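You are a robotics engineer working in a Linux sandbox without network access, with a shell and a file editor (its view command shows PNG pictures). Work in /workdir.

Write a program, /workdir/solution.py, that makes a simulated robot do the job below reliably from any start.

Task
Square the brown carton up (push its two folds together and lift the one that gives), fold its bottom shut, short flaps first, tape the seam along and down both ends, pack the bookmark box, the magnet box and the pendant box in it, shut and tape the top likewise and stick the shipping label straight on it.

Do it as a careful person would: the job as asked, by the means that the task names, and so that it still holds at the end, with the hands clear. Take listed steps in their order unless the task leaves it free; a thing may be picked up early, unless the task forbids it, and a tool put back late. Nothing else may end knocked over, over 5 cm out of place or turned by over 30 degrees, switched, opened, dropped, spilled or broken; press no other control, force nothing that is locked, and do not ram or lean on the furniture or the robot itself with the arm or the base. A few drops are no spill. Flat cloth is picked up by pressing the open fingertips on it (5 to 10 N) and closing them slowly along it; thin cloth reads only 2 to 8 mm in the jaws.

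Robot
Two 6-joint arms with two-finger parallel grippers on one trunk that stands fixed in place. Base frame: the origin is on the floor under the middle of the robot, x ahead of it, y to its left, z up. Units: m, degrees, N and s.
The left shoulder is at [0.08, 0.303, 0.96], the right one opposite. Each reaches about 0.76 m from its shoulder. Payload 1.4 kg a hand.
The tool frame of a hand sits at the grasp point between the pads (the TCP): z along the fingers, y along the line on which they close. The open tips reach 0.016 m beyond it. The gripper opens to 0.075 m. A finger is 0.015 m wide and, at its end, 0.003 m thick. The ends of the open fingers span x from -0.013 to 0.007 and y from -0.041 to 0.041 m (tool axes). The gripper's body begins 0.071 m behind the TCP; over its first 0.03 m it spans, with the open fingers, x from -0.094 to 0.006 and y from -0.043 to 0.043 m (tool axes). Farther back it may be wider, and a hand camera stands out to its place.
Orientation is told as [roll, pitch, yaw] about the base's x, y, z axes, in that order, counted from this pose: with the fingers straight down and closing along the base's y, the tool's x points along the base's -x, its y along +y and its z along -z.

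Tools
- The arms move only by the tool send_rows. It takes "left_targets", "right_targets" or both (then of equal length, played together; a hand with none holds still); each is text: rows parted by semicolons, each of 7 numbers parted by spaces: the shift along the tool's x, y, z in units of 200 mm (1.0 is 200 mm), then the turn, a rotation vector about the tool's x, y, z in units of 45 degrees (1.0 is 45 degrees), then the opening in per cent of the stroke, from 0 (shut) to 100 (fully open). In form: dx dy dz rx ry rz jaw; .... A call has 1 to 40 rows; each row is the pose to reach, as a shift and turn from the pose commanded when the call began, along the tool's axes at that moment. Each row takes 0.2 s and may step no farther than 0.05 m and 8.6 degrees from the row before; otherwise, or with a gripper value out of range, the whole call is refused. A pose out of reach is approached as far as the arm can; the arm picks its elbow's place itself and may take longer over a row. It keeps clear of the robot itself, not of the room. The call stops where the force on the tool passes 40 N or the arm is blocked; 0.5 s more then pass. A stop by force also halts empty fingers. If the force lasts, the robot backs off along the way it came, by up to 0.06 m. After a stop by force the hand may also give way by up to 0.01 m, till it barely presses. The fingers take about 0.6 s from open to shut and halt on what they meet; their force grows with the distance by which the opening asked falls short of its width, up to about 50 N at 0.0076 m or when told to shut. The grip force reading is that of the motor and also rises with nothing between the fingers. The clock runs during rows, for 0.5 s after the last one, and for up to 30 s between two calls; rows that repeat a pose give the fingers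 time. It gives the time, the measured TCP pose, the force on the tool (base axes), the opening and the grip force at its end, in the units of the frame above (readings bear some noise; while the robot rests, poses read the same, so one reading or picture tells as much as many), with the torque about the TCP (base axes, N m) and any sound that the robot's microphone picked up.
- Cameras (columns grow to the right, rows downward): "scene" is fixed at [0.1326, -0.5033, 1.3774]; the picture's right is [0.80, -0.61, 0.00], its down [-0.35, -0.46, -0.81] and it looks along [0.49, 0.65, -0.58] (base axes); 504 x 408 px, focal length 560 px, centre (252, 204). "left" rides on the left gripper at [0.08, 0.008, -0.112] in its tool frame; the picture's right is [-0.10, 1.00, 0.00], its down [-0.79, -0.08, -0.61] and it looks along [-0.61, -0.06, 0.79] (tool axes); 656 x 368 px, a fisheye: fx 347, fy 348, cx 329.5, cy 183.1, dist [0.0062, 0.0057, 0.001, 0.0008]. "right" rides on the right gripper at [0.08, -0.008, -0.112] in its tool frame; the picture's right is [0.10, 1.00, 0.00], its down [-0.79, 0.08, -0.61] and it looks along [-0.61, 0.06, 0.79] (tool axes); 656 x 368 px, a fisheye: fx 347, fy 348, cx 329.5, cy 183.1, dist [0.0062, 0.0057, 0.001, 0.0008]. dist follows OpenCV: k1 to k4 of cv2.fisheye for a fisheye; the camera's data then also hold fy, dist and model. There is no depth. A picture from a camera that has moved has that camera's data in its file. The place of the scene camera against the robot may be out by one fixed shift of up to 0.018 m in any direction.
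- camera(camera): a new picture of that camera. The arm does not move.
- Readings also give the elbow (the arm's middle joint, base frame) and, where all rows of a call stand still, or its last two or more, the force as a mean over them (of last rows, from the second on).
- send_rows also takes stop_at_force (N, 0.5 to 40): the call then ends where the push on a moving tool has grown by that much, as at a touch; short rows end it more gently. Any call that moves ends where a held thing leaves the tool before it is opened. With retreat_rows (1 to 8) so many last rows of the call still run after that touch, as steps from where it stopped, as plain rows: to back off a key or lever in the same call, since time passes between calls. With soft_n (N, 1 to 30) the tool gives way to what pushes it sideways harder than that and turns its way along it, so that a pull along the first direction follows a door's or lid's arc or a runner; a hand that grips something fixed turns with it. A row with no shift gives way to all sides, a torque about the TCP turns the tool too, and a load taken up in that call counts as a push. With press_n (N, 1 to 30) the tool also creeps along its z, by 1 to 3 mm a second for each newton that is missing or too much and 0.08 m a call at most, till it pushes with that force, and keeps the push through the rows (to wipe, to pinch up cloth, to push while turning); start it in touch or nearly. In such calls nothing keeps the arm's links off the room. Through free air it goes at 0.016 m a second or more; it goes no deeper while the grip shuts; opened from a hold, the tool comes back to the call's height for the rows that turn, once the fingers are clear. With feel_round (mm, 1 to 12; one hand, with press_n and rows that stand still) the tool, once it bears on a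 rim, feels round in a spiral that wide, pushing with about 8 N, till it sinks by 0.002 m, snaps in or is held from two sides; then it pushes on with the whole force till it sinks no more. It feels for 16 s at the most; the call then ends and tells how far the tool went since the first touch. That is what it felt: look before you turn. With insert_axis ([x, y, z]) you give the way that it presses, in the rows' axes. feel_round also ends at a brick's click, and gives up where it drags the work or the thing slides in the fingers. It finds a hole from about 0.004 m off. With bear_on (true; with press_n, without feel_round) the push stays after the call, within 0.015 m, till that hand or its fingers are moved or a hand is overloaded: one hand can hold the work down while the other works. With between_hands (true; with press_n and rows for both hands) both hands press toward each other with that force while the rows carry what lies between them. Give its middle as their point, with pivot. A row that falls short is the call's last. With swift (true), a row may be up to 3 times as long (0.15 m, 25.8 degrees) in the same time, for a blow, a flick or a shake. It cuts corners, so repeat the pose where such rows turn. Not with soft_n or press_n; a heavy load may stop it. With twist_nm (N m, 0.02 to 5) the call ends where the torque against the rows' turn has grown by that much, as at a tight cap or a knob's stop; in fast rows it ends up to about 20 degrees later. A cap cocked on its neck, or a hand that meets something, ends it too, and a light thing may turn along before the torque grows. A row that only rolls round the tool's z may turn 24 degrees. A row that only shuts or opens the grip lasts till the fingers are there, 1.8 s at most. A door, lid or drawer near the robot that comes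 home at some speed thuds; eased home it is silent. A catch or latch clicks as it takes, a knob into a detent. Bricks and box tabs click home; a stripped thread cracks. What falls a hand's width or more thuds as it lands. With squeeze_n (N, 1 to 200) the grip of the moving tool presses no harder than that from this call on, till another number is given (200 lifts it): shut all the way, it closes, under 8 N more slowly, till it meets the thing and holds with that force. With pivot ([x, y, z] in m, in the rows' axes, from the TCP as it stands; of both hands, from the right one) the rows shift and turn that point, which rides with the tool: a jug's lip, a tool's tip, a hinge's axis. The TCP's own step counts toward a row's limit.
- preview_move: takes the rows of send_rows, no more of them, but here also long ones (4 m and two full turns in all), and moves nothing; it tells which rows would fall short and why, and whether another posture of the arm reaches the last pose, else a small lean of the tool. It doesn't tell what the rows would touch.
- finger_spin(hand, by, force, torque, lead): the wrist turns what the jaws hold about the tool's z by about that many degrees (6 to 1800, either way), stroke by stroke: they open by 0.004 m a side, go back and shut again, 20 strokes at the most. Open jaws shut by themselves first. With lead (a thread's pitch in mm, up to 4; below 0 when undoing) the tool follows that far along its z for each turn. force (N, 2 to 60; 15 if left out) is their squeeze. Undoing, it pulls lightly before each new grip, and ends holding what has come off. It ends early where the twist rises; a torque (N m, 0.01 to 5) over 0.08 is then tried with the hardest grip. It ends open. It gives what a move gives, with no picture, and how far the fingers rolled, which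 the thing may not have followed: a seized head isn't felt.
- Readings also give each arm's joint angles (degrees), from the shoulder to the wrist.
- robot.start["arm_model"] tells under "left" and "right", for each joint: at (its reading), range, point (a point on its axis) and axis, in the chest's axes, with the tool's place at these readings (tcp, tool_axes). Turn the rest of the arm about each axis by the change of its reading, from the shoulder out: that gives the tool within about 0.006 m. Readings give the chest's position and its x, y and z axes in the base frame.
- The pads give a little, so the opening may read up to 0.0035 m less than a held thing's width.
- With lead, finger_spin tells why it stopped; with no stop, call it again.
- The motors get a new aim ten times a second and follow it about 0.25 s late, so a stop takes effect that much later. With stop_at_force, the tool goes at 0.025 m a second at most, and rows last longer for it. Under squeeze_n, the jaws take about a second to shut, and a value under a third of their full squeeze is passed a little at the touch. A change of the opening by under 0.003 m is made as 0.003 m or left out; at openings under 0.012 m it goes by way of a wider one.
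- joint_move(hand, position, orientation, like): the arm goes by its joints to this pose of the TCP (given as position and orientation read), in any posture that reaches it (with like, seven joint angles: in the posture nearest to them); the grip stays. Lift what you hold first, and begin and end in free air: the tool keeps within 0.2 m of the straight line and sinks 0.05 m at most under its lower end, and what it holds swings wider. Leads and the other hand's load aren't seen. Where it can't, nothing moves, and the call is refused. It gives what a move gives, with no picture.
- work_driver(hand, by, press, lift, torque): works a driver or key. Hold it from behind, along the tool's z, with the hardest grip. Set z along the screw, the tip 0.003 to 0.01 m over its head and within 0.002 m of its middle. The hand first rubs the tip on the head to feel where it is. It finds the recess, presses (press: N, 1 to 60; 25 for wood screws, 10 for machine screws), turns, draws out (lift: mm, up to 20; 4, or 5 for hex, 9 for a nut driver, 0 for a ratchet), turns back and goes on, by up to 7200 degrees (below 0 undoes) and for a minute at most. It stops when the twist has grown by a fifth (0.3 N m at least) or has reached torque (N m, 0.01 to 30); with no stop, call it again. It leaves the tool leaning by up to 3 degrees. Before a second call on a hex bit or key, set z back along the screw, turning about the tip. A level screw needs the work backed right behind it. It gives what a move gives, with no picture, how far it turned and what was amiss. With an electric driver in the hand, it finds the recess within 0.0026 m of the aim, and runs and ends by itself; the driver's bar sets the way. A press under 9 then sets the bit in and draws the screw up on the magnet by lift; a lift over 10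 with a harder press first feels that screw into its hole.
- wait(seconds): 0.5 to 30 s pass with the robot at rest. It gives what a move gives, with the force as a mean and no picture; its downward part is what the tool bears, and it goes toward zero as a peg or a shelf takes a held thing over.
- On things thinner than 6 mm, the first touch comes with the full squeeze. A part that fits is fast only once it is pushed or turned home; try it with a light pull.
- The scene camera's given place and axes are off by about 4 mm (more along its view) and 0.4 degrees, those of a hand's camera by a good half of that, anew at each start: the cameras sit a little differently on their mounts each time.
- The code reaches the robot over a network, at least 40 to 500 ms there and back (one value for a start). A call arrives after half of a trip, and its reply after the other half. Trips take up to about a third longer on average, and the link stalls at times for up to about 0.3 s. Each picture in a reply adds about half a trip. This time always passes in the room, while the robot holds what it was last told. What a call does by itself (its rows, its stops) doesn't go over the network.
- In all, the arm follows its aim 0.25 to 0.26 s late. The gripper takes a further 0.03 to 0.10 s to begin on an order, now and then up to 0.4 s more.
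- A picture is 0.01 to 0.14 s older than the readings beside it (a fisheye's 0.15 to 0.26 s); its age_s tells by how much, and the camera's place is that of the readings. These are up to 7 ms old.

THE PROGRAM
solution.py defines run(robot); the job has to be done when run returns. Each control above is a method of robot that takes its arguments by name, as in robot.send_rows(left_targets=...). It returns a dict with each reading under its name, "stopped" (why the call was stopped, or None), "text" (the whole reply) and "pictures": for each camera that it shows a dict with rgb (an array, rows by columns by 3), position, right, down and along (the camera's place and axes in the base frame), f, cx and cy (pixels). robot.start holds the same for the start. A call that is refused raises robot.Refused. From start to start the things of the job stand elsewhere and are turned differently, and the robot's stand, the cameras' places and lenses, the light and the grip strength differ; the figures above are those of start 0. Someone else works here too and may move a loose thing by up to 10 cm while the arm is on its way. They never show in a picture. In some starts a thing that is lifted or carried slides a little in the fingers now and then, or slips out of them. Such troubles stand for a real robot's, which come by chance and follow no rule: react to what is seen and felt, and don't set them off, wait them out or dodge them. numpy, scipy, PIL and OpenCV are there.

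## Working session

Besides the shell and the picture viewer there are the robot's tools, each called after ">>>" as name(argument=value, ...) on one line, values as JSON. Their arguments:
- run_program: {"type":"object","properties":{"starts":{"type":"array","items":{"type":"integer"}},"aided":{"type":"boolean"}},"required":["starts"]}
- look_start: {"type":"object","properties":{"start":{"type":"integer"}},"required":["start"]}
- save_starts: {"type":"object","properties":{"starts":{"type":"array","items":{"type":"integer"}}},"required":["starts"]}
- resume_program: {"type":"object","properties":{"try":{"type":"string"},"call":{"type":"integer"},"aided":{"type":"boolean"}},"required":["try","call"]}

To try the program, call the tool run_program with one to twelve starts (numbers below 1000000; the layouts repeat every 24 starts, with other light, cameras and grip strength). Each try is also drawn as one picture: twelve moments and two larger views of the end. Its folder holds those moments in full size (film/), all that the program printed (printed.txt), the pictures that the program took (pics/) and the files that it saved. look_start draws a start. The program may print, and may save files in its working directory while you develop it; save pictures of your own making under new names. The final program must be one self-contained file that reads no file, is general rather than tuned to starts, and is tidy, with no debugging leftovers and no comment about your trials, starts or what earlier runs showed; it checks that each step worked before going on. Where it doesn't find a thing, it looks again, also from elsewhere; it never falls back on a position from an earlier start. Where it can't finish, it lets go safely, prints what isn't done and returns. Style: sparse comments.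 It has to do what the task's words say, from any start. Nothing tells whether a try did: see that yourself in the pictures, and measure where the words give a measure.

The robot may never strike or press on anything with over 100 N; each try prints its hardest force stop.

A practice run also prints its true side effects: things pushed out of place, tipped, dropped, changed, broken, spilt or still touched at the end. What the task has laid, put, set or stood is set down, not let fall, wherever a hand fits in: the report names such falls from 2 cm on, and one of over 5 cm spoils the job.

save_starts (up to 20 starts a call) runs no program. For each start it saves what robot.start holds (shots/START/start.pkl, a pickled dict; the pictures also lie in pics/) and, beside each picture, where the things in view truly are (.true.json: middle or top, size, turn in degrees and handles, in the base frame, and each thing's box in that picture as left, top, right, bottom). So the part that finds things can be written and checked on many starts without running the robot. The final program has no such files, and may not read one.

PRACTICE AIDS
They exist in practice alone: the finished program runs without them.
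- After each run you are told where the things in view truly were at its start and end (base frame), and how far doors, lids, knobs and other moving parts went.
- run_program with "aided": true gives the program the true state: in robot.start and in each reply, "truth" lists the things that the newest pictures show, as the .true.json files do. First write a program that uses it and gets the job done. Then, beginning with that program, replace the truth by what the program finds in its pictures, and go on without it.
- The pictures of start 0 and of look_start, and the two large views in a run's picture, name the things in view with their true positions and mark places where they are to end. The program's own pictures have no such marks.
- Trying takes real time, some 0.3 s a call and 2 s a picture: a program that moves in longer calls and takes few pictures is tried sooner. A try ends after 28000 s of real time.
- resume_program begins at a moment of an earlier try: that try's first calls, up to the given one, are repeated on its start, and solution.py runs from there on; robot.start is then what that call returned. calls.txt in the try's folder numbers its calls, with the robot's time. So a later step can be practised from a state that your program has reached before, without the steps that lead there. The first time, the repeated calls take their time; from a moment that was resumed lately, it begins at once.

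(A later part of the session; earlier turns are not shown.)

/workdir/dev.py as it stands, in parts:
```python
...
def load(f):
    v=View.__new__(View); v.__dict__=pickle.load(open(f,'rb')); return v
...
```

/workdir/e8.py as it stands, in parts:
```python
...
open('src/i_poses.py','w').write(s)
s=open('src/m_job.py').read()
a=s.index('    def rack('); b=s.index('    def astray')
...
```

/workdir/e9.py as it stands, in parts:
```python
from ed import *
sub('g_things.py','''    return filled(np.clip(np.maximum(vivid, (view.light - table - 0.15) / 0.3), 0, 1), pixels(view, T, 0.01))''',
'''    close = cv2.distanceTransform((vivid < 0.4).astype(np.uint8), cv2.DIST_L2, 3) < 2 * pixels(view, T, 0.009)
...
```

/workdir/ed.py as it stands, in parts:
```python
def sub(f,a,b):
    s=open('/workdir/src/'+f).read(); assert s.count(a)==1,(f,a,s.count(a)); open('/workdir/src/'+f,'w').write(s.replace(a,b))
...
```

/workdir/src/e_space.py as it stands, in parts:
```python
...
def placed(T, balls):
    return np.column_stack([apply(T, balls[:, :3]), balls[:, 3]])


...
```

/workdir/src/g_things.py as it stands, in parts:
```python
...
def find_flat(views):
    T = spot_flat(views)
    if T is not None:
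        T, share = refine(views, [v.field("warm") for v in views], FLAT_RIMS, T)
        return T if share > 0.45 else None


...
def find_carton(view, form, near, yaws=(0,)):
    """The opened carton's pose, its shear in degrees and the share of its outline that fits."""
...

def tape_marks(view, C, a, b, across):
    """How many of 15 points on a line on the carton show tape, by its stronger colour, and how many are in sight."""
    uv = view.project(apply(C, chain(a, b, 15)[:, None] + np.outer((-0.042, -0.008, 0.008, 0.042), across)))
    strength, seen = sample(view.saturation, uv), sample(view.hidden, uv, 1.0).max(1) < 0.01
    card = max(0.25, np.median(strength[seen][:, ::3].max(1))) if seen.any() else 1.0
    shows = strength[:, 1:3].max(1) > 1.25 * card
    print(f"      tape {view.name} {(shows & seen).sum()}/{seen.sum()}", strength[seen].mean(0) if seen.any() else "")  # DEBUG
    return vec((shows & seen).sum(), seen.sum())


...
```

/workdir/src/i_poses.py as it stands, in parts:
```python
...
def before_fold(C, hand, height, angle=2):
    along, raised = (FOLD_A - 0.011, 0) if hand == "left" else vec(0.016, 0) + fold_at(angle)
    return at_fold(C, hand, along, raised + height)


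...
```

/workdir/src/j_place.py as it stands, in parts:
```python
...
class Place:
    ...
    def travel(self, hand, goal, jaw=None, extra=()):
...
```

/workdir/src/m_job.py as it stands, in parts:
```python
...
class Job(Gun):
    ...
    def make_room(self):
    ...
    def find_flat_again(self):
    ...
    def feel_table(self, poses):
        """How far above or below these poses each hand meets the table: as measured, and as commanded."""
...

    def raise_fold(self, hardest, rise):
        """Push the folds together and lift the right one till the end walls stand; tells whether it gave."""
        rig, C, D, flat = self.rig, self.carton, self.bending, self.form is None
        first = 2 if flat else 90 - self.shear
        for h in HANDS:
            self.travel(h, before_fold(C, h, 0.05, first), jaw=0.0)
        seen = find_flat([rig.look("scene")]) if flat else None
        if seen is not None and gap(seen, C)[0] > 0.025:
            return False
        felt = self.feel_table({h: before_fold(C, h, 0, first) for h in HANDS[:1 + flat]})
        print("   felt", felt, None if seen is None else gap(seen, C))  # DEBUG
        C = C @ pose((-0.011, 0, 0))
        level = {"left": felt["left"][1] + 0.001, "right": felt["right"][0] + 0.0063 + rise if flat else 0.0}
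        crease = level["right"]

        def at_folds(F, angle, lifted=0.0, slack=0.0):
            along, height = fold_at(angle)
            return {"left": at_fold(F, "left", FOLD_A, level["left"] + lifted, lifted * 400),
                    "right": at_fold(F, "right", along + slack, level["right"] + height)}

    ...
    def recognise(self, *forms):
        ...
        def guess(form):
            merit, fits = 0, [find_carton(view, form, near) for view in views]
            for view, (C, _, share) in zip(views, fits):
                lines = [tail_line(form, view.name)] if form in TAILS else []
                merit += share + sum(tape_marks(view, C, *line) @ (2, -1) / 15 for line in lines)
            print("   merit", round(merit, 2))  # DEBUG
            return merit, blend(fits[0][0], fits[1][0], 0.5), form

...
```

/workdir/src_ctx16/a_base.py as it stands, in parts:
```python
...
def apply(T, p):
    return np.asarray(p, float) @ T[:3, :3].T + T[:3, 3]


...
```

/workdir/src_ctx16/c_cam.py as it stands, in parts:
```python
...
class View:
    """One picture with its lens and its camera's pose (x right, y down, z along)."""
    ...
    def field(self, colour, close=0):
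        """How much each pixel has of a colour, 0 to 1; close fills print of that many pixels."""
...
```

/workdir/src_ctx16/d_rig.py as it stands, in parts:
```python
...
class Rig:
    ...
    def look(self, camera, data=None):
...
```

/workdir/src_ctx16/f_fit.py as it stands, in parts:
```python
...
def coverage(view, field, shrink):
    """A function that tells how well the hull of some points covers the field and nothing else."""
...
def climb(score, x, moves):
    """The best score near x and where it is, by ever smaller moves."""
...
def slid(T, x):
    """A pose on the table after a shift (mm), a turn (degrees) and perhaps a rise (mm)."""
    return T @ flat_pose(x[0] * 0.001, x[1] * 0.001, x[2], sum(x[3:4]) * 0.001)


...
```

```bash
cd /workdir && cat > t83.py <<'E'
from dev import *
import io,contextlib
for run,pr,true,S,ds in pickle.load(open('recog.pkl','rb')):
    views=[]
    for d in ds:
        v=View.__new__(View); v.__dict__=d; views.append(v)
    covers=[coverage(v,v.field('brown',5),4) for v in views]
    J=[];I=[];G=[];SH=[]
    for form in (UPTURNED,LYING,OPEN):
        moves=np.diag([8,8,3,3,0])[:3]
        f=lambda x,cs=covers: sum(c(apply(form.placed(S,x),form.hull)) for c in cs)
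        J.append(climb(f,np.zeros(5),moves)[0])
        with contextlib.redirect_stdout(io.StringIO()):
            fits=[find_carton(v,form,S) for v in views]
        G.append(gap(fits[0][0],fits[1][0])); SH.append(fits[0][2]+fits[1][2])
    J=np.array(J)
    print(run,true,'joint',(J/J.max()).round(3),'share',np.round(SH,2),'gap',[(round(g[0]*1000),round(g[1])) for g in G])
E
python3 t83.py
```

```text
083_start32 LYING joint [0.984 1.    0.984] share [1.05 1.52 1.04] gap [(10, 6), (9, 5), (8, 6)]
083_start32 OPEN joint [1.   0.97 1.  ] share [1.62 1.37 1.66] gap [(10, 2), (28, 3), (10, 2)]
083_start39 LYING joint [0.996 1.    0.996] share [0.98 1.47 0.91] gap [(4, 2), (8, 6), (11, 4)]
083_start39 OPEN joint [1.    0.972 1.   ] share [1.68 1.25 1.83] gap [(9, 1), (27, 1), (8, 1)]
083_start43 LYING joint [0.976 1.    0.976] share [1.07 1.69 1.12] gap [(4, 4), (6, 4), (4, 4)]
083_start43 OPEN joint [1.    0.971 1.   ] share [1.73 1.28 1.79] gap [(9, 1), (29, 0), (8, 1)]
083_start48 OPEN joint [1.    0.948 1.   ] share [1.89 1.39 1.87] gap [(11, 1), (35, 1), (11, 1)]
083_start52 LYING joint [0.975 1.    0.975] share [1.08 1.67 1.16] gap [(5, 5), (6, 5), (6, 5)]
083_start52 OPEN joint [1.    0.978 1.   ] share [1.65 1.31 1.76] gap [(9, 1), (27, 4), (7, 2)]
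083_start53 LYING joint [0.981 1.    0.981] share [0.96 1.66 1.01] gap [(4, 5), (7, 4), (5, 5)]
083_start53 OPEN joint [1.    0.973 1.   ] share [1.63 1.26 1.72] gap [(8, 1), (26, 3), (7, 1)]
083_start58 LYING joint [0.979 1.    0.979] share [1.18 1.39 1.18] gap [(5, 3), (7, 0), (8, 4)]
083_start58 OPEN joint [1.    0.968 1.   ] share [1.66 1.29 1.74] gap [(11, 1), (31, 0), (10, 1)]
087_start54 LYING joint [0.969 1.    0.969] share [1.14 1.33 1.2 ] gap [(10, 7), (6, 2), (11, 9)]
087_start55 LYING joint [0.982 1.    0.982] share [1.02 1.62 1.11] gap [(4, 5), (7, 2), (8, 5)]
087_start55 OPEN joint [1.    0.974 1.   ] share [1.7  1.24 1.76] gap [(8, 1), (27, 1), (8, 1)]
087_start59 LYING joint [0.987 1.    0.987] share [0.99 1.55 1.04] gap [(5, 5), (10, 6), (4, 5)]
087_start59 OPEN joint [1.   0.97 1.  ] share [1.66 1.13 1.7 ] gap [(10, 2), (15, 2), (8, 2)]
087_start60 LYING joint [0.992 1.    0.992] share [1.07 1.46 1.02] gap [(5, 2), (7, 2), (6, 3)]
087_start60 OPEN joint [1.    0.973 1.   ] share [1.62 1.22 1.65] gap [(9, 2), (28, 3), (8, 1)]
087_start61 LYING joint [0.99 1.   0.99] share [1.22 1.49 1.22] gap [(7, 2), (10, 6), (7, 4)]
087_start61 OPEN joint [1.   0.97 1.  ] share [1.7  1.42 1.83] gap [(9, 2), (13, 3), (7, 2)]
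087_start73 LYING joint [0.985 1.    0.985] share [0.95 1.48 0.99] gap [(6, 5), (10, 5), (7, 5)]
087_start73 OPEN joint [1.    0.967 1.   ] share [1.5  1.28 1.65] gap [(10, 0), (29, 3), (10, 1)]
```

```bash
cd /workdir && cp -r src src_ctx17 && python3 - <<'E'
from ed import *
sub('m_job.py','''    def raise_fold(self, hardest, rise):
        """Push the folds together and lift the right one till the end walls stand; tells whether it gave."""
        rig, C, D, flat = self.rig, self.carton, self.bending, self.form is None
        first = 2 if flat else 90 - self.shear
        for h in HANDS:
            self.travel(h, before_fold(C, h, 0.05, first), jaw=0.0)
        seen = find_flat([rig.look("scene")]) if flat else None
        if seen is not None and gap(seen, C)[0] > 0.025:
            return False
        felt = self.feel_table({h: before_fold(C, h, 0, first) for h in HANDS[:1 + flat]})
        print("   felt", felt, None if seen is None else gap(seen, C))  # DEBUG
''','''    def reach_folds(self, angle):
        """Bring the hands over the folds, and once more if the flat carton seems to have moved meanwhile."""
        for check in (self.form is None, False):
            for h in HANDS:
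                self.travel(h, before_fold(self.carton, h, 0.05, angle), jaw=0.0)
            seen = find_flat([self.rig.look("scene")]) if check else None
            if seen is None or gap(seen, self.carton)[0] < 0.025:
                return
            print("   seems moved", gap(seen, self.carton))  # DEBUG
            if self.find_flat_again() > 0.02:
                self.make_room()

    def raise_fold(self, hardest, rise):
        """Push the folds together and lift the right one till the end walls stand; tells whether it gave."""
        flat = self.form is None
        first = 2 if flat else 90 - self.shear
        self.reach_folds(first)
        rig, C, D = self.rig, self.carton, self.bending
        felt = self.feel_table({h: before_fold(C, h, 0, first) for h in HANDS[:1 + flat]})
        print("   felt", felt)  # DEBUG
''')
sub('m_job.py','''            merit, fits = 0, [find_carton(view, form, near) for view in views]''','''            merit, fits = 10 * math.log(outline_cover(views, form, near)), [find_carton(view, form, near) for view in views]''')
sub('m_job.py','@ (2, -1) / 15','@ (1.3, -0.3) / 15')
sub('g_things.py','''def tape_marks(''','''def outline_cover(views, form, near):
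    """How much of the brown in all these pictures one pose of the form explains."""
    covers = [coverage(view, view.field("brown", 5), 4) for view in views]
    return max(1, climb(lambda x: sum(cover(apply(slid(near, x), form.hull)) for cover in covers), np.zeros(3), np.diag([8, 8, 3]))[0])


def tape_marks(''')
E
grep -n "def slid" -A5 src/*.py; cat src/l_gun.py
```

```text
src/f_fit.py:125:def slid(T, x):
src/f_fit.py-126-    """A pose on the table after a shift (mm), a turn (degrees) and perhaps a rise (mm)."""
src/f_fit.py-127-    return T @ flat_pose(x[0] * 0.001, x[1] * 0.001, x[2], sum(x[3:4]) * 0.001)
src/f_fit.py-128-
src/f_fit.py-129-
src/f_fit.py-130-def refine(views, fields, edges, T, reaches=(14, 8, 4, 3), rise=False):
# ---------------------------------------------------------------- the tape gun

GUN_JAW = 0.05
END, TAIL = HALF_L + 0.008, 0.052


class Gun(Boxes):
    def gun_spot(self, keep_out):
        """A place and a turn in which the gun can be set down with one grasp and taken with the other."""
        blocks, home = self.blocks("gun"), self.gun_home
        spots = [flat_pose(home[0, 3] + x, home[1, 3] + y, yaw) for x in np.arange(-0.2, 0.081, 0.02)
                 for y in np.arange(-0.12, 0.061, 0.02) for yaw in range(40, 111, 7)]

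        def score(G):
            balls = placed(G, GUN_BALLS)
            holds = [up(G @ grasp, z) for grasp in (TURNING, WORKING) for z in (0, 0.08)]
            return min(room("right", *holds) * 0.002, beside(balls, blocks + keep_out), self.on_table(balls[6:]) - 0.029, 0.022
                       ) - 0.03 * abs(G[1, 3] - home[1, 3]) - 0.01 * abs(G[0, 3] - home[0, 3])

        G, value = first_good(spots, score, 1)
        if value < 0:
            raise Failed("there is no room to turn the tape gun")
        return G

    def locate_gun(self, H):
        self.gun = self.inspect(find_gun, self.gun, "tape gun", "right", H, apply(self.gun, (-0.04, -0.01, 0.045)), STROKE,
                                apply(self.gun, np.vstack(GUN_RED)))

    def can_grasp(self, G, grasp):
        return G[2, 2] > 0 and self.slack("right", [G @ grasp, up(G @ grasp, 0.06)], self.blocks("gun"), GUN_JAW) > 0.004

    def take_gun(self, grasp):
        """Tells whether the gun is in the hand, which then stands a little above its place."""
        rig = self.rig
        self.locate_gun(self.gun @ grasp)
        G = self.gun
        if not self.can_grasp(G, grasp):
            return False
        self.travel("right", up(G @ grasp, 0.06), jaw=GUN_JAW)
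        if not rig.move(right=up(G @ grasp, 0.002), speed=0.05, hold=1, options=GENTLY):
            if 0.017 < rig.grip("right", 200) < 0.026:
                self.gun, self.carried = None, ("right", "gun", G, grasp)
                rig.look("right")  # DEBUG
                self.load["right"] = placed(inv(grasp), GUN_BALLS)
                rig.move(right=[bearing_gun(up(G, z), grasp) for z in (0.003, 0.04)], speed=0.05, hold=1)
                return True
        rig.release("right", GUN_JAW)
        rig.move(right=up(G @ grasp, 0.08))
        return False

    def put_gun(self, G):
        rig, grasp = self.rig, self.carried[-1]
        self.travel("right", bearing_gun(up(G, 0.04), grasp))
        rig.move(right=[bearing_gun(up(G, 0.002), grasp), up(G @ grasp, 0.002)], speed=0.04, hold=1)
        rig.release("right", GUN_JAW)
        self.gun, self.load["right"], self.carried = G, None, None
        rig.move(right=up(rig.cmd["right"], 0.08))

    def turn_gun(self, G):
        """Bring the gun to this pose on the table, in stages if no one grasp does it, and see that it lies there."""
        def stage(now):
            turn = wrap(heading(now[:3, 0]) - heading(G[:3, 0]))
            holds = [grasp for grasp in GUN_GRASPS if self.can_grasp(now, grasp)]
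            goals = [G @ flat_pose(0, 0, turn * s, 0) for s in (0, 0.25, 0.5, 0.75)]
            return next(((goal, grasp) for goal in goals for grasp in holds if self.can_grasp(goal, grasp)), None)

        for _ in range(8):
            if self.gun[2, 2] < 0:
                self.right_gun()
                continue
            off, plan = gap(self.gun, G), stage(self.gun)
            if off[0] < 0.02 and off[1] < 7:
                return
            if plan is None:
                self.drag_gun(lambda S: self.on_table(S[:3, 3]) > 0.08 and stage(S), lambda S: gap(S, G)[0] < off[0] - 0.08)
            elif self.take_gun(plan[1]):
                self.put_gun(plan[0])
                self.locate_gun(self.gun @ plan[1])
        raise Failed("the tape gun cannot be moved")

    def drag_gun(self, *tests):
        face = OVERTURNED if self.gun[2, 2] < 0 else np.eye(4)
        before, balls = self.gun @ face, placed(face, GUN_BALLS)
        plan = next(filter(None, (self.drag_plan(before, HUB, balls, self.blocks("gun"), test) for test in tests)), None)
        if plan is None:
            raise Failed("the tape gun lies out of reach")
        hand, press, goal = plan
        self.locate_gun(before @ press)
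        if gap(before, self.gun @ face)[0] < 0.02:
            self.drag(self.gun @ face, goal, {hand: press}, 11)
            self.gun = goal @ face
            self.locate_gun(goal @ press)

    def plan_righting(self):
        """The hand's poses for lifting the overturned gun and for laying it down, and the place for that."""
        G, blocks, middle = self.gun, self.blocks("gun"), apply(self.station, (0.3, -0.05, 0))
        goals = [flat_pose(*middle[:2] + (x, y), yaw) for yaw in sorted(range(-120, 240, 30), key=lambda yaw: abs(yaw - 50))
                 for x in (0.1, 0.05, 0.15, 0) for y in (0, -0.05, 0.05, -0.1)]
        goals = [S for S in goals if min(beside(placed(S, GUN_BALLS), blocks), self.on_table(placed(S, GUN_BALLS[6:])) - 0.03) > 0.02]

        def fits(way):
            return self.slack("right", [up(T, z) for T in way for z in (0, 0.04)], blocks, GUN_JAW) > 0.006

        tilts = (0, 25, -25, 50, -50)
        for turn, pull, low, high, side in itertools.product((0, -35, 35, -70, 70), (0, 0.5, 1), tilts, tilts, (1, -1)):
            A, B = by_handle(G, 0, side, low), by_handle(G @ flat_pose(0, 0, turn, 0), 90, side, high)
            B[:2, 3] = A[:2, 3] + pull * (middle - A[:3, 3])[:2]
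            rising = [A, up(blend(A, B, 0.4), 0.08), B]
            for S, last in itertools.product(goals, (0, 25, -25)) if fits(rising) else ():
                sinking = [by_handle(S, angle, -side, tilt) for angle, tilt in np.linspace((60, 30 - high), (0, last), 5)]
                if fits(sinking):
                    print("   righting", err(G, None), err(S, None), pull, low, high, side, last)  # DEBUG
                    return rising, sinking, S
        return None

    def right_gun(self):
        """Lift the overturned gun loosely by its handle's end, so that it swings nose down, and lay it on its other side."""
        self.locate_gun(by_handle(self.gun_turned, 0, 1, 0))
        if self.gun[2, 2] > 0:
            return
        plan, far = self.plan_righting(), gap(self.gun @ OVERTURNED, rest_pose("right"))[0]
        if plan is None:
            return self.drag_gun(lambda S: self.on_table(S[:3, 3]) > 0.08 and gap(S, rest_pose("right"))[0] < far - 0.04)
        rig, (rising, sinking, goal) = self.rig, plan
        self.travel("right", up(rising[0], 0.05), jaw=GUN_JAW)
        if not rig.move(right=rising[0], speed=0.05, hold=1, options=GENTLY) and 0.017 < rig.grip("right", 9) < 0.026:
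            grasp = inv(upended(goal, 60)) @ sinking[0]
            self.gun, self.carried, self.load["right"] = None, ("right", "gun", goal, grasp), placed(inv(grasp), GUN_BALLS)
            rig.move(right=rising[1:] + [up(rising[-1], 0.04)], speed=0.05, hold=5)
            rig.grip("right", 200)
            self.travel("right", bearing_gun(up(upended(goal, 60), 0.04), grasp))
            rig.move(right=sinking[0], speed=0.04)
            rig.grip("right", 9)
            rig.move(right=sinking[1:], speed=0.05, hold=1)
            self.gun, self.carried, self.load["right"] = goal, None, None
        rig.release("right", GUN_JAW)
        rig.move(right=up(rig.cmd["right"], 0.05))
        self.locate_gun(rig.cmd["right"])

    def hold_gun(self):
        for _ in range(4):
            if not self.can_grasp(self.gun, WORKING):
                self.turn_gun(self.gun_turned)
            if self.take_gun(WORKING):
                return
        raise Failed("the tape gun cannot be taken")

    def steadying_for(self, C, deck):
        """The gun's lean for the left end wall, and two poses for the left hand clear of it: one waiting, one holding."""
        sweeps, blocks = {}, self.blocks("carton")
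        for lean in (56, 62, 68, 74, 80, 86):
            guns = [rolling(C, a, deck + z, lean) for a, z in ((-0.1, 0.012), (-0.13, 0), (-0.125, -TAIL), (-0.14, -TAIL))]
            body = np.vstack([placed(G, GUN_BALLS) for G in guns])
            if min(self.slack("right", [G @ WORKING for G in guns], blocks, 0.022), beside(body, blocks)) > 0.006:
                sweeps[lean] = np.vstack([body] + [arm_balls("right", self.rig.corrected("right", G @ WORKING, -1), 0.022) for G in guns])
        if not sweeps:
            raise Failed("the tape gun does not reach the carton's left end")
        top, dice = [Block(up(C, deck / 2), (0.114, 0.079, deck / 2))], np.random.default_rng(0)
        low, high = vec(-0.06, -0.055, -70, 35, -120), vec(0.05, -0.03, 20, 80, 60)

        def score(style):
            poses = [steadying(C, deck + z, style) for z in (0, 0.025)]
            worst = min(room("left", *poses) * 0.001 - 0.01, beside(arm_balls("left", poses[0], 0), top) - 0.004)
            if worst < 0:
                return worst - 0.1, 0
            balls = arm_balls("left", self.rig.corrected("left", up(poses[0], 0.01), -1), 0)
            return max((min(apart(balls, sweep), 0.05) - 0.0003 * abs(lean - 68), lean) for lean, sweep in sweeps.items())

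        style = max(dice.uniform(low, high, (200, 5)), key=score)
        best = score(style)
        for size in np.geomspace(0.1, 0.02, 150):
            trial = np.clip(style + (high - low) * dice.normal(0, size, 5), low, high)
            style, best = max((style, best), (trial, score(trial)), key=lambda pair: pair[1])
        print("   steadying", best, style)  # DEBUG
        if best[0] < 0.003:
            raise Failed("the left hand cannot steady the carton")
        waits = [arm_frames("left", vec(a, b, 85, 55, 90, 0))[-1] for a in (10, 0, -8, -15) for b in (-10, -25)]
        aside = first_good(waits, lambda T: self.slack("left", [T], blocks, partner=sweeps[best[1]]), 0.04)[0]
        return best[1], aside, style

    def roller(self):
        return apply(inv(self.carton) @ self.rig.at["right"] @ inv(WORKING), ROLLER)

    def roll(self, *keys):
        """Lead the gun through keys of taping(); tells whether that ran out tape in one piece."""
        rig, rig.heard = self.rig, ""
        stop = rig.move(right=[taping(self.carton, *key) for key in keys], speed=0.04, turn=20, hold=1)
        print("     roll", (self.roller() * 1000).round(), (rig.force("right") + EZ * 4.7) @ self.carton[:3, :3], rig.heard)  # DEBUG
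        return not stop and "rip" in rig.heard and "snap" not in rig.heard

    def meet_wall(self, along, height, lean, force):
        """Press the roller on an end wall; returns where it meets it and whether the tape was heard to take."""
        takes = False
        for _ in range(3):
            takes |= self.roll((along, height, lean, force, 0 if along > 0 else 180))
            before, along = along, self.roller()[0]
            if abs(along - before) < 0.004:
                break
        return along, takes

    def first_half(self, deck, C):
        """Up the right end wall and along the seam, while the left hand keeps the flaps down."""
        rig, axle = self.rig, deck + 0.012
        self.travel("right", taping(C, END + 0.04, deck - TAIL + 0.01, 0))
        self.travel("left", astride(C, deck + 0.08), jaw=STROKE)
        self.snapshot("left")  # DEBUG
        rig.move(left=astride(C, deck + 0.02), speed=0.05)
        rig.move(left=[astride(C, deck + 0.005), astride(C, deck, 13)], speed=0.04, hold=1, jaw=0.044)
        self.snapshot("left"); self.rig.look("right"); print("    ", true_roller(self))  # DEBUG
        for across in (0, -0.016, 0.016, -0.03, 0.03):
            self.carton = C @ pose((0, across, 0))
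            self.roll((END + 0.012, deck - TAIL, 0))
            wall, good = self.meet_wall(END, deck - TAIL, 0, 6)
            print("    ", true_roller(self))  # DEBUG
            if good:
                break
        self.carton = C @ pose((wall - END, across, 0))
        good = good and self.roll((END, deck - 0.005, 0, 6, 0), (END - 0.002, axle + 0.002, 0, 4.5, 15), (0.1, axle + 0.002, 0, 5, 70))
        if good and self.roller()[0] > 0.104:
            self.roll((0.106, axle + 0.016, 0), (0.098, axle + 0.012, 0), (0.098, axle, 0, 5))
        good = (good and self.roller()[0] < 0.105 and self.roll((0.09, axle, 0, 9), (0.01, axle, 0, 10))
                and abs(self.roller()[2] - axle + 0.004) < 0.016)
        print("    ", true_roller(self))  # DEBUG
        if not good:
            along, _, height = self.roller()
            self.roll((along + 0.012, height + 0.005, 0), (along + 0.02, deck + 0.1, 0))
        rig.move(left=[astride(C, deck + 0.005), astride(C, deck + 0.05, along=-0.11)], speed=0.08)
        return good

    def second_half(self, deck, C, lean, aside, style):
        """On along the seam and down the left end wall, where the left hand steadies the carton."""
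        rig, axle = self.rig, deck + 0.012
        self.bulk = ((0, 0, deck / 2), (HALF_L, HALF_W, deck / 2))
        self.travel("left", aside, jaw=0.0)
        good = self.roll((-0.04, axle, lean * 0.15, 9), (-0.075, axle, lean * 0.5, 8), (-0.09, axle, lean, 7))
        if good:
            level = min(deck, self.roller()[2] - 0.008)
            self.travel("left", steadying(C, deck + 0.025, style))
            rig.move(left=[steadying(C, deck + 0.002, style), steadying(C, deck, style, 12)], speed=0.04, hold=1)
            for wide in (0.008, 0.018):
                self.roll((-0.11, axle, lean, 6), (-END - wide, level + 0.007, lean, 4), (-END - wide / 2, level - 0.013, lean, 2, 180))
                wall = self.meet_wall(-END, level - 0.017, lean, 5)[0]
                if self.roller()[2] < level - 0.003:
                    break
            good = self.roller()[2] < level - 0.003 and self.roll((wall, level - TAIL, lean, 5.5, 180))
            self.roll((wall - 0.016, self.roller()[2], lean))
            rig.move(left=[steadying(C, deck + 0.002, style), steadying(C, deck + 0.018, style)], speed=0.06)
            self.travel("left", aside)
        self.roll((-0.138, max(self.roller()[2], deck - 0.01), lean), (-0.128, deck + 0.03, lean * 0.8),
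                  (-0.1, deck + 0.075, lean * 0.5), (-0.05, deck + 0.105, lean * 0.2))
        return good

    def tape(self, form):
        """One strip from wall to wall, torn off as the gun leaves; the carton takes the form only if that is whole."""
        self.hold_gun()
        C, deck = self.carton, form.height
        self.measure("left")
        if gap(C, self.carton)[0] < 0.02 and gap(C, self.carton)[1] < 7:
            self.carton = C
            plan = self.steadying_for(C, deck)
            good = self.first_half(deck, C) and self.second_half(deck, C, *plan)
            self.rig.look("scene"); print("   taped", good, angles())  # DEBUG
            self.set_carton(self.carton, form if good else AJAR[form])
        self.put_gun(self.gun_turned)
```

```bash
cd /workdir && sed -n 103,147p src/g_things.py; grep -n "GUN\|TURNING\|TAPING\|def rolling\|def gun_grasp" src/i_poses.py src/j_place.py src/a_base.py | head -30; python3 mont.py 2 0.9 runs/087_start61/pics/{522,525,528}_right.png runs/087_start61/pics/555_scene.png 2>&1 | tail -1; ls runs/087_start61/pics | grep png | sort -n | awk -F_ '$1>505' | tr '\n' ' '
```

```text
HUB, OVERTURNED = vec(0.037, 0.0075, 0.055), pose((0, 0, 0.058), rot(EX, 180))
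GUN_EDGES = np.vstack([circle(HUB, 0.038), cuboid((-0.152, -0.0285, 0.013), (-0.03, -0.0075, 0.045))])
GUN_EDGES = GUN_EDGES[GUN_EDGES[:, 0] != -0.03]
OVERTURNED_EDGES = np.vstack([circle(vec(0.037, -0.0075, 0.052), 0.038)[27:41], cuboid((-0.152, 0.0075, 0.003), (-0.045, 0.0285, 0.035))])
OVERTURNED_EDGES = OVERTURNED_EDGES[OVERTURNED_EDGES[:, 0] != -0.045]


GUN_RED = (circle(HUB, 0.026)[:, :3], chain((-0.145, -0.018, 0.045), (-0.035, -0.018, 0.045), 45))


def spot_gun(views, near, yaws, side, edges):
    def stencil(x, y):
        hub, handle = np.hypot(x - HUB[0], side * y - HUB[1]), rectangle(x + 0.09, side * y + 0.018, (0.06, 0.011))
        covered = (side < 0) & (y > -0.022)
        return np.where(hub < 0.062, ((hub < 0.036) & ~covered) * 0.6 - ((hub > 0.043) | covered), handle)

    T, score = search(views, "red", TABLE + (0.048 if side > 0 else 0.038), stencil, 0.18, yaws, None if near is None else near[:3, 3], 0.14)
    if score < 0.25:
        return None
    views = sharpest(views, T[:3, 3])
    T, share = refine(views, [v.field("red", 3) for v in views], edges, T)
    return T if share > 0.4 else None


def red_share(views, points):
    return np.max([sample(v.field("red", 3) * (1 - v.hidden), v.project(points)) for v in views], 0).mean()


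def find_gun(views, near=None):
    """The gun's pose; its handle alone only confirms a known one. Overturned, its plate hides all of the hub but a segment."""
    all_round = np.arange(-180, 180, 5)
    for yaws in [all_round] if near is None else [around(near, 15, 5), all_round]:
        T = spot_gun(views, near, yaws, 1, GUN_EDGES)
        if T is not None:
            hub, handle = (red_share(sharpest(views, T[:3, 3]), apply(T, part)) for part in GUN_RED)
            if handle > 0.5 and (hub > 0.2 or near is not None and gap(T, near)[0] < 0.025):
                return T
    T = spot_gun(views, near, all_round, -1, OVERTURNED_EDGES)
    for view in views if T is not None else ():
        uv = view.project(apply(T, [chain((0.025, y, 0.052), (0.05, y, 0.052), 8) for y in (-0.034, 0)]))
        segment, plate = sample(view.field("red", 3), uv).mean(1)
        if segment > 0.4 and plate < 0.1 and sample(view.hidden, uv, 1.0).max() < 0.01:
            return T @ OVERTURNED
    return None

src/i_poses.py:119:GUN_WEIGHT, GUN_MASS, ROLLER = 4.7, vec(0.025, -0.005, 0.026), vec(0.1415, -0.0505, 0.029)
src/i_poses.py:120:TURNING = pose((-0.058, -0.018, 0.024), aim(EX * sin(25) - EZ * cos(25), -EX))
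src/i_poses.py:122:GUN_GRASPS = [TURNING, WORKING] + [pose((-0.058, -0.018, 0.024), aim(EX * sin(a) - EZ * cos(a), -EX)) for a in (0, 40)]
src/i_poses.py:123:GUN_BALLS = np.vstack([chain((-0.145, -0.018, 0.029, 0.017), (-0.02, -0.018, 0.029, 0.017), 6),
src/i_poses.py:129:    return pushing("right", G @ grasp, (EZ * GUN_WEIGHT, apply(G, GUN_MASS)), *loads)
src/i_poses.py:142:def rolling(C, along, height, lean):
src/j_place.py:5:GUN_PARTS = (((-0.085, -0.018, 0.029), (0.07, 0.013, 0.029)), ((0.037, 0.0075, 0.029), (0.053, 0.053, 0.029)),
src/j_place.py:19:    return [Block(G @ pose(centre), half) for centre, half in GUN_PARTS]
508_right.png 512_right.png 516_left.png 522_right.png 525_right.png 528_right.png 532_right.png 535_right.png 538_right.png 541_right.png 545_left.png 548_left.png 551_right.png 554_right.png 555_scene.png 558_right.png 559_scene.png 562_right.png 563_scene.png 567_right.png 570_right.png 573_right.png 576_right.png 579_right.png 582_right.png 585_right.png 589_left.png 592_left.png 593_scene.png 
```

```bash
cd /workdir && sed -n 116,160p src/i_poses.py; sed -n 1,20p src/j_place.py; sed -n 57,68p src/j_place.py; python3 mont.py 3 0.75 runs/087_start61/pics/{522,525,528,532,535,538,541,551,554}_right.png
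```

```text
# The gun's frame lies on the table under it. It is turned with one grasp and worked with the other.
GUN_WEIGHT, GUN_MASS, ROLLER = 4.7, vec(0.025, -0.005, 0.026), vec(0.1415, -0.0505, 0.029)
TURNING = pose((-0.058, -0.018, 0.024), aim(EX * sin(25) - EZ * cos(25), -EX))
WORKING = pose((-0.046, -0.018, 0.024), aim(-EZ, EX))
GUN_GRASPS = [TURNING, WORKING] + [pose((-0.058, -0.018, 0.024), aim(EX * sin(a) - EZ * cos(a), -EX)) for a in (0, 40)]
GUN_BALLS = np.vstack([chain((-0.145, -0.018, 0.029, 0.017), (-0.02, -0.018, 0.029, 0.017), 6),
                       [(0.037 + 0.03 * cos(a), 0.0075 + 0.03 * sin(a), 0.029, 0.029) for a in range(0, 360, 45)],
                       [(0.095, -0.035, 0.029, 0.029), (*ROLLER, 0.024)]])


def bearing_gun(G, grasp, *loads):
    return pushing("right", G @ grasp, (EZ * GUN_WEIGHT, apply(G, GUN_MASS)), *loads)


def upended(G, angle):
    """The gun raised about its nose."""
    return turned(G, apply(G, (0.15, 0, 0)) * (1, 1, 0) + EZ * TABLE, np.cross(EZ, G[:3, 0]), angle)


def by_handle(G, angle, side, tilt):
    """The hand on its handle's end meanwhile, tilted toward the nose."""
    return pose(apply(upended(G, angle), (-0.12, -0.018, 0.033)), aim(G[:3, 0] * sin(tilt) - EZ * cos(tilt), side * G[:3, 0]))


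def rolling(C, along, height, lean):
    """The gun with its roller's axle at this place over the seam, its handle leaning to the left."""
    u = C[:3, 0]
    x, y = u * sin(lean) - EZ * cos(lean), u * cos(lean) + EZ * sin(lean)
    return tip_at(apply(C, (along, 0, height)), np.column_stack([x, y, np.cross(x, y)]), ROLLER)


def taping(C, along, height, lean, force=0.0, bearing=90.0):
    """The right hand's pose for it; bearing tells from where the roller presses: 0 right, 90 above, 180 left."""
    G = rolling(C, along, height, lean)
    return bearing_gun(G, WORKING, (-(C[:3, 0] * cos(bearing) + EZ * sin(bearing)) * force, apply(G, ROLLER)))


def box_balls(name):
    size = BOXES[name][1]
    r = size[2] / 2
    xs, ys = [np.linspace(-1, 1, math.ceil(s / r / 2) + 1) * (s / 2 - 0.7 * r) for s in size[:2]]
    return np.array([(x, y, r, r) for x in xs for y in ys])

# ---------------------------------------------------------------- the work place

BODY = [Block(pose((-0.1, 0, 0.45)), (0.25, 0.6, 0.45)), Block(pose((-0.1, 0, 0.45)), (0.273, 0.6, 0.42)),
        Block(pose((-0.05, 0, 1.1)), (0.09, 0.1, 0.4))]
GUN_PARTS = (((-0.085, -0.018, 0.029), (0.07, 0.013, 0.029)), ((0.037, 0.0075, 0.029), (0.053, 0.053, 0.029)),
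             ((0.12, -0.04, 0.029), (0.035, 0.025, 0.029)))
FLAT_BULK = ((0.075, 0, 0.006), (0.185, FLAP_END, 0.006))


def rest_pose(hand):
    return arm_frames(hand, vec(4, 0, 92, 68, 90, 0))[-1]


def lying(T, size):
    return Block(up(T, size[2] / 2), np.asarray(size) / 2)


def gun_blocks(G):
    return [Block(G @ pose(centre), half) for centre, half in GUN_PARTS]

    def blocks(self, *skip):
        out = BODY + [Block(pose((0.4, self.wall + 0.5, 1.0)), (1.0, 0.5, 1.0)),
                      Block(self.edge @ pose((self.back, 0, 0), rot(EY, 20)) @ pose((0.2, 0, 0.1)), (0.2, 0.32, 0.25))]
        out += [lying(T, BOXES[name][1]) for name, T in self.boxes.items() if name not in skip]
        if self.gun is not None and "gun" not in skip:
            out += gun_blocks(self.gun)
        if self.label is not None and "label" not in skip:
            out += [lying(self.label @ pose((0.026, 0, 0)), (0.12, 0.118, FEEDER_TOP)), Block(up(self.label, FEEDER_TOP), (*LABEL_HALF, 0))]
        if self.carton is not None and "carton" not in skip:
            out.append(Block(self.carton @ pose(self.bulk[0]), self.bulk[1]))
        return out
```

View /workdir/v/m.png

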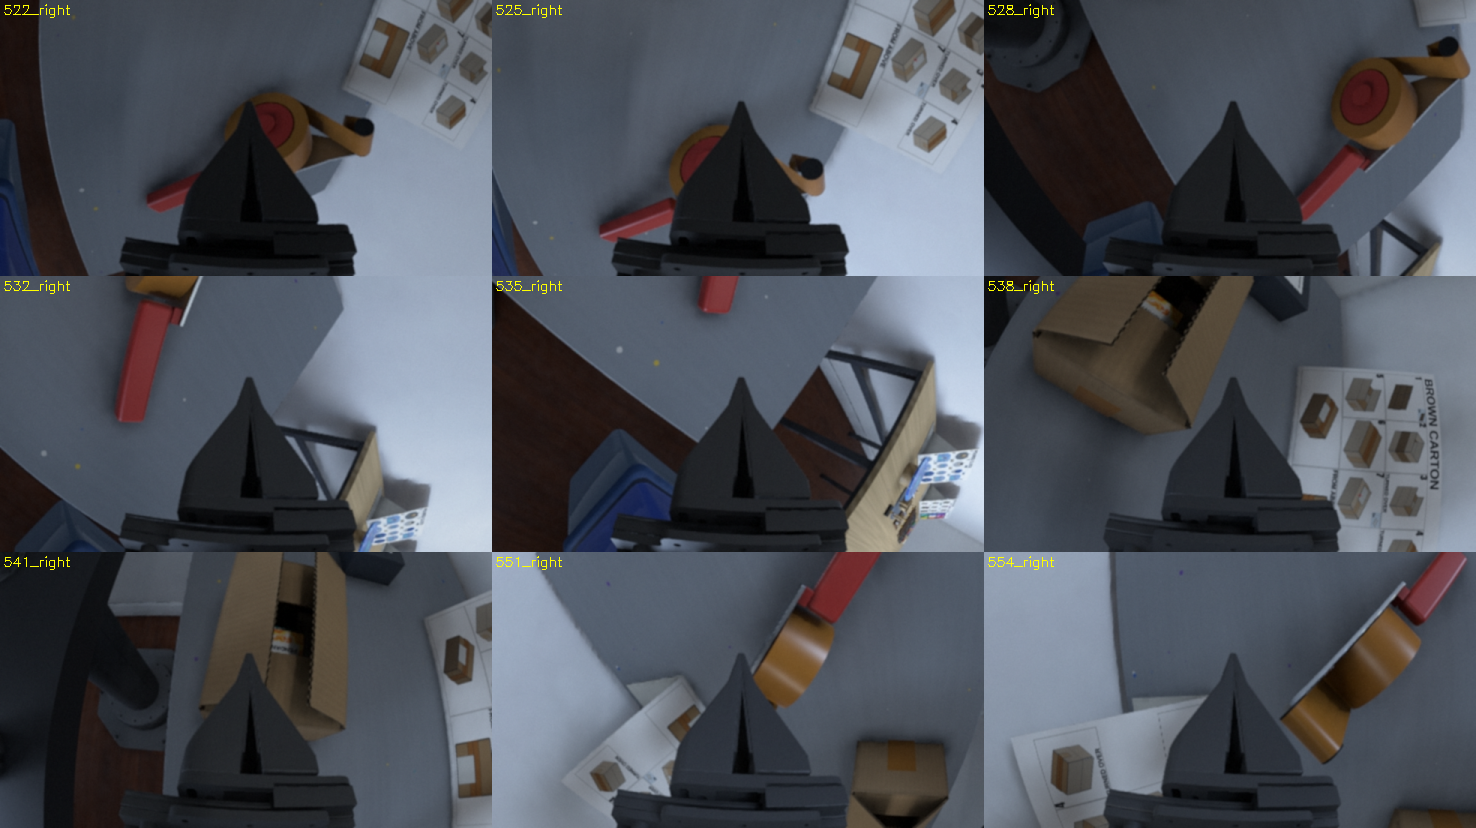

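```bash
cd /workdir && diff -rq src src_ctx17; grep -c "reach_folds\|outline_cover" src/m_job.py; sed -n 1,44p src/f_fit.py; sed -n 69,138p src/f_fit.py; sed -n 26,44p src/g_things.py; tail -12 runs/087_start61/printed.txt | cut -c1-250
```

```text
Files src/g_things.py and src_ctx17/g_things.py differ
Files src/m_job.py and src_ctx17/m_job.py differ
3
# ---------------------------------------------------------------- fitting shapes to pictures

GRID = 0.004


def level_map(views, fields, z, low, high):
    """Mean of the fields over the views on the level z, and how many views see each cell."""
    xs, ys = np.arange(low[0], high[0], GRID), np.arange(low[1], high[1], GRID)
    cells = np.stack([*np.meshgrid(xs, ys), np.full((len(ys), len(xs)), z)], -1)
    total, seen = np.zeros((2,) + cells.shape[:2], np.float32)
    for view, field in zip(views, fields):
        uv = view.project(cells)
        free = sample(view.hidden, uv, 1.0) < 0.01
        total += free * sample(field, uv)
        seen += free
    return total / np.maximum(seen, 1), seen, cells


def search(views, colour, z, stencil, size, yaws, near=None, spread=0.0, gaps=1, unseen=0.4):
    """The flat pose at which stencil(x, y) (1 in, -1 out, else 0) best matches a colour, and its score."""
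    if near is None:
        low, high = vec(-0.05, -0.95), vec(0.95, 0.7)
    else:
        low, high = near[:2] - spread - size, near[:2] + spread + size
    image, seen, cells = level_map(views, [v.field(colour, 5) for v in views], z, low, high)
    image = ((filled(image, gaps) - unseen) * (seen > 0)).astype(np.float32)
    allowed = 1.0 if near is None else np.abs(cells[..., :2] - near[:2]).max(-1) <= spread
    x, y = np.meshgrid(*[np.arange(-round(size / GRID), round(size / GRID) + 1) * GRID] * 2)
    best = (0.0, None)
    for yaw in yaws:
        kernel = stencil(x * cos(yaw) + y * sin(yaw), y * cos(yaw) - x * sin(yaw)).astype(np.float32)
        kernel /= np.where(kernel > 0, kernel[kernel > 0].sum(), -kernel[kernel < 0].sum())
        score = cv2.filter2D(image, -1, kernel, borderType=cv2.BORDER_CONSTANT) * allowed
        cell = np.unravel_index(score.argmax(), score.shape)
        if score[cell] > best[0]:
            best = (float(score[cell]), flat_pose(*cells[cell][:2], yaw))
    return best[1], best[0]


def rectangle(x, y, half, rim=0.016):
    beyond = np.maximum(np.abs(x) - half[0], np.abs(y) - half[1])
    return (beyond < 0) * 1.0 - ((beyond > 0.004) & (beyond < 0.004 + rim))


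def strand(a, b, *normals, step=0.006):
    """Rows (point, tangent, normal, second normal) along an edge, short of its ends."""
    a, b = np.asarray(a, float), np.asarray(b, float)
    n = max(3, int(norm(b - a) / step))
    return np.hstack([chain(a, b, n + 2)[1:-1], np.tile(np.r_[unit(b - a), normals[0], normals[-1]], (n, 1))])


def cuboid(low, high, step=0.006):
    rows, axes = [], np.eye(3)
    for k in range(3):
        i, j = (k + 1) % 3, (k + 2) % 3
        for si in (-1, 1):
            for sj in (-1, 1):
                a, b = np.array(low, float), np.array(high, float)
                a[i] = b[i] = high[i] if si > 0 else low[i]
                a[j] = b[j] = high[j] if sj > 0 else low[j]
                rows.append(strand(a, b, si * axes[i], sj * axes[j], step=step))
    return np.vstack(rows)


def circle(centre, radius):
    out = np.array([(cos(a), sin(a), 0) for a in range(0, 360, 8)])
    return np.hstack([centre + radius * out, np.cross(EZ, out), out, out])


def trace(view, field, edges, T, reach, eye=None, groove=False):
    """Seek the outline's edges along their normals. Returns points, their pixels and normals, and the number tried."""
    eye = view.T if eye is None else eye
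    toward = apply(np.linalg.inv(T), eye[:3, 3]) - edges[:, :3]
    facing = (toward * edges[:, 6:9]).sum(1) * (toward * edges[:, 9:]).sum(1)
    edges = edges[(facing < 0) | (edges[:, 6:9] == edges[:, 9:]).all(1)]
    if not len(edges):
        return np.zeros((0, 3)), np.zeros((0, 2)), np.zeros((0, 2)), 0
    uv, along, out = (view.project(apply(T, edges[:, :3] + 0.001 * d), eye)
                      for d in (0, edges[:, 3:6], edges[:, 6:9] + edges[:, 9:]))
    normal = (along - uv)[:, ::-1] * (1, -1)
    normal *= np.sign((normal * (out - uv)).sum(1, keepdims=True)) / (np.linalg.norm(normal, axis=1, keepdims=True) + 1e-9)
    steps = np.arange(-reach, reach + 0.01, 0.25)
    spots = uv[:, None] + steps[None, :, None] * normal[:, None]
    value = {d: sample(field, spots + d * normal[:, None]) for d in (-3, -1, 0, 1, 3)}
    if groove:
        fall = np.minimum(value[-3], value[3]) - value[0]
    else:
        fall = value[-1] - value[1] + 0.25 * (value[-3] - value[3])
    free = sum(sample(view.hidden, spots + d * normal[:, None], 1.0) for d in (-3, 3)) < 0.01
    fall = fall * free
    at = (fall * (1 - 0.25 * np.abs(steps) / max(reach, 12))).argmax(1)
    rows = np.arange(len(at))
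    good = (fall[rows, at] > 0.25) & (at > 0) & (at < len(steps) - 1)
    return edges[good, :3], spots[rows, at][good], normal[good], int(free[:, len(steps) // 2].sum())


def misfit(view, marks, T, eye=None):
    return ((view.project(apply(T, marks[0]), eye) - marks[1]) * marks[2]).sum(1)


def slid(T, x):
    """A pose on the table after a shift (mm), a turn (degrees) and perhaps a rise (mm)."""
    return T @ flat_pose(x[0] * 0.001, x[1] * 0.001, x[2], sum(x[3:4]) * 0.001)


def refine(views, fields, edges, T, reaches=(14, 8, 4, 3), rise=False):
    """Slide and turn a pose on the table till its outline fits. Also gives the share of the outline that does."""
    x, errors, tried = np.zeros(3 + rise), np.zeros(0), 0
    for reach in reaches:
        marks = [trace(v, f, edges, slid(T, x), reach) for v, f in zip(views, fields)]
        fit = least_squares(lambda x: np.concatenate([misfit(v, m, slid(T, x)) for v, m in zip(views, marks)] + [x / 25]),
                            x, loss="cauchy", f_scale=max(1.0, reach / 4), max_nfev=25)
        x, errors, tried = fit.x, fit.fun[:-len(x)], sum(m[3] for m in marks)
    return slid(T, x), float((np.abs(errors) < 2).sum() / max(tried, 25))
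def around(T, spread, step):
    return heading(T[:3, 0]) + np.arange(-spread, spread + 1, step)


def sharpest(views, point, count=3):
    """The views that see a point and its surroundings from nearest and steepest."""
    ring = point + np.array([(0, 0, 0)] + [(0.05 * cos(a), 0.05 * sin(a), 0) for a in range(0, 360, 45)])

    def merit(view):
        ray = view.T[:3, 3] - point
        return (1 - sample(view.hidden, view.project(ring), 1.0).mean()) ** 3 * ray[2] / norm(ray) ** 2

    return sorted(views, key=merit, reverse=True)[:count]


def pixels(view, T, length):
    return int(np.clip(view.f[0] * length / norm(view.T[:3, 3] - T[:3, 3]), 3, 31))
```

```bash
cd /workdir && cat t80.py; for d in runs/07[1-9]* runs/08[0-6]*; do n=$(ls $d/pics 2>/dev/null | grep -c png); r=$(grep -c righting $d/log.txt 2>/dev/null); [ "$n" -gt 0 ] && echo -n "$(basename $d):$n:$r "; done; echo; cat src/c_cam.py | sed -n 1,84p; df -h /workdir | tail -1
```

```text
from dev import *
import sys
for run in sys.argv[1:]:
    job=loadjob(run,1); rig=job.rig; prior=job.gun_home; out=[]
    for name,v in runviews(run,rig):
        if v.name!='right' or int(name.split('_')[0])<45: continue
        if v.T[1,3]>-0.28 or v.T[2,3]>1.1: continue
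        old=spot_gun([v],flat_pose(0.5,-0.45,0),np.arange(-180,180,5),1,GUN_EDGES)
        T=find_gun([v],prior)
        if T is None: T=find_gun([v],job.gun_turned)
        if T is None and old is None: continue
        if T is not None: prior=T
        a,b=err(old,None),err(T,None)
        out.append(name[:3]+(a if a==b else a+'->'+b))
    print(run,' '.join(out))
073_start58:7:0 074_start58:44:0 075_start58:13:0 076_start43:10:0 077_start27:28:0 078_start27:24:0 079_start27:12:0 080_start44:2:1 081_start44:14:1 082_start44:15:2 083_start32:157:0 083_start39:190:0 083_start43:163:0 083_start48:209:0 083_start49:55:0 083_start52:168:0 083_start53:155:0 083_start58:160:0 084_start48:8:0 085_start48:6:0 086_start39:61:0 
# ---------------------------------------------------------------- cameras

HUES = {"brown": (-60, 17, 0.3), "floor": (-29, 11, 0.4), "red": (-5, 14, 0.65), "tape": (-58, 12, 0.75),
        "yellow": (-78, 11, 0.9), "purple": (52, 22, 0.45), "teal": (180, 25, 0.45)}


def sample(image, uv, outside=0.0):
    uv = np.asarray(uv, np.float32)
    flat = uv.reshape(len(uv), -1, 2)
    return cv2.remap(image, flat, None, cv2.INTER_LINEAR, borderValue=outside).reshape(uv.shape[:-1])


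def filled(image, size):
    kernel = cv2.getStructuringElement(cv2.MORPH_ELLIPSE, (size | 1,) * 2)
    return cv2.morphologyEx(image.astype(np.float32), cv2.MORPH_CLOSE, kernel)


class View:
    """One picture with its lens and its camera's pose (x right, y down, z along)."""

    def __init__(self, data, cast=None):
        self.rgb = np.ascontiguousarray(data["rgb"], dtype=np.uint8)
        U, _, V = np.linalg.svd(np.column_stack([data["right"], data["down"], data["along"]]))
        self.T = pose(data["position"], U @ V)
        self.f = vec(data["f"], data.get("fy", data["f"]))
        self.c = vec(data["cx"], data["cy"])
        self.fisheye = data.get("model") == "fisheye"
        self.dist = np.asarray(data.get("dist", np.zeros(4)), float)
        self.hidden = np.zeros(self.rgb.shape[:2], np.float32)
        self.balance(cast)

    def balance(self, cast):
        """Hue, saturation and brightness, counted from the picture's greys."""
        self.smooth = cv2.GaussianBlur(self.rgb.astype(np.float32), (0, 0), 0.8)
        logs = np.log(self.smooth + 8)
        tint, light = logs[..., ::2] - logs[..., 1:2], logs.mean(-1)
        some = tint[::4, ::4].reshape(-1, 2)
        self.cast = np.median(some, 0) if cast is None else cast
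        for radius in (0.15, 0.1, 0.1):
            near = np.linalg.norm(some - self.cast, axis=1) < radius
            if near.sum() > 200:
                self.cast = np.median(some[near], 0)
        tint = tint - self.cast
        self.hue = np.degrees(np.arctan2(tint[..., 1], tint[..., 0]))
        self.saturation, self.light = np.hypot(tint[..., 0], tint[..., 1]), light

    def field(self, colour, close=0):
        """How much each pixel has of a colour, 0 to 1; close fills print of that many pixels."""
        if colour == "white":
            image = np.clip((self.light - np.percentile(self.light, 99)) / 1.2 + 1, 0, 1) * (self.saturation < 0.25)
        elif colour == "warm":
            image = self.smooth[..., 0] / math.exp(self.cast[0]) - self.smooth[..., 2] / math.exp(self.cast[1])
            image = image / max(20.0, np.percentile(image, 92))
        else:
            hue, width, full = HUES[colour]
            image = np.clip((width - np.abs(wrap(self.hue - hue))) / 6 + 0.5, 0, 1) * np.minimum(self.saturation / full, 1)
        return filled(image, close)

    def hide_balls(self, balls):
        reach = np.linalg.norm(balls[:, :3] - self.T[:3, 3], axis=1)
        ahead = (balls[:, :3] - self.T[:3, 3]) @ self.T[:3, 2] > 0.02
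        for uv, r in zip(self.project(balls[ahead, :3]), (self.f[0] * (balls[:, 3] + 0.008) / reach)[ahead]):
            cv2.circle(self.hidden, tuple(int(c) for c in uv), int(min(r * 1.15, 400)), 1.0, -1)

    def hide_hull(self, points):
        points = np.asarray(points)
        dense = np.vstack([points] + [(points + p) / 2 for p in points])
        hull = cv2.convexHull(np.clip(self.project(dense), -2000, 2000).astype(np.int32))
        cv2.fillConvexPoly(self.hidden, hull, 1.0)
        cv2.polylines(self.hidden, [hull], True, 1.0, 12)

    def bend(self, t):
        k, t2 = self.dist, t * t
        return t * (1 + t2 * (k[0] + t2 * (k[1] + t2 * (k[2] + t2 * k[3]))))

    def project(self, P, T=None):
        T = self.T if T is None else T
        Q = (np.asarray(P, float) - T[:3, 3]) @ T[:3, :3]
        if self.fisheye:
            r = np.maximum(np.hypot(Q[..., 0], Q[..., 1]), 1e-9)
            scale = self.bend(np.minimum(np.arctan2(r, Q[..., 2]), 1.6)) / r
        else:
            scale = 1 / np.maximum(Q[..., 2], 1e-3)
        return Q[..., :2] * scale[..., None] * self.f + self.c
/dev/vda        252G  3.4G   78G   5% /
```

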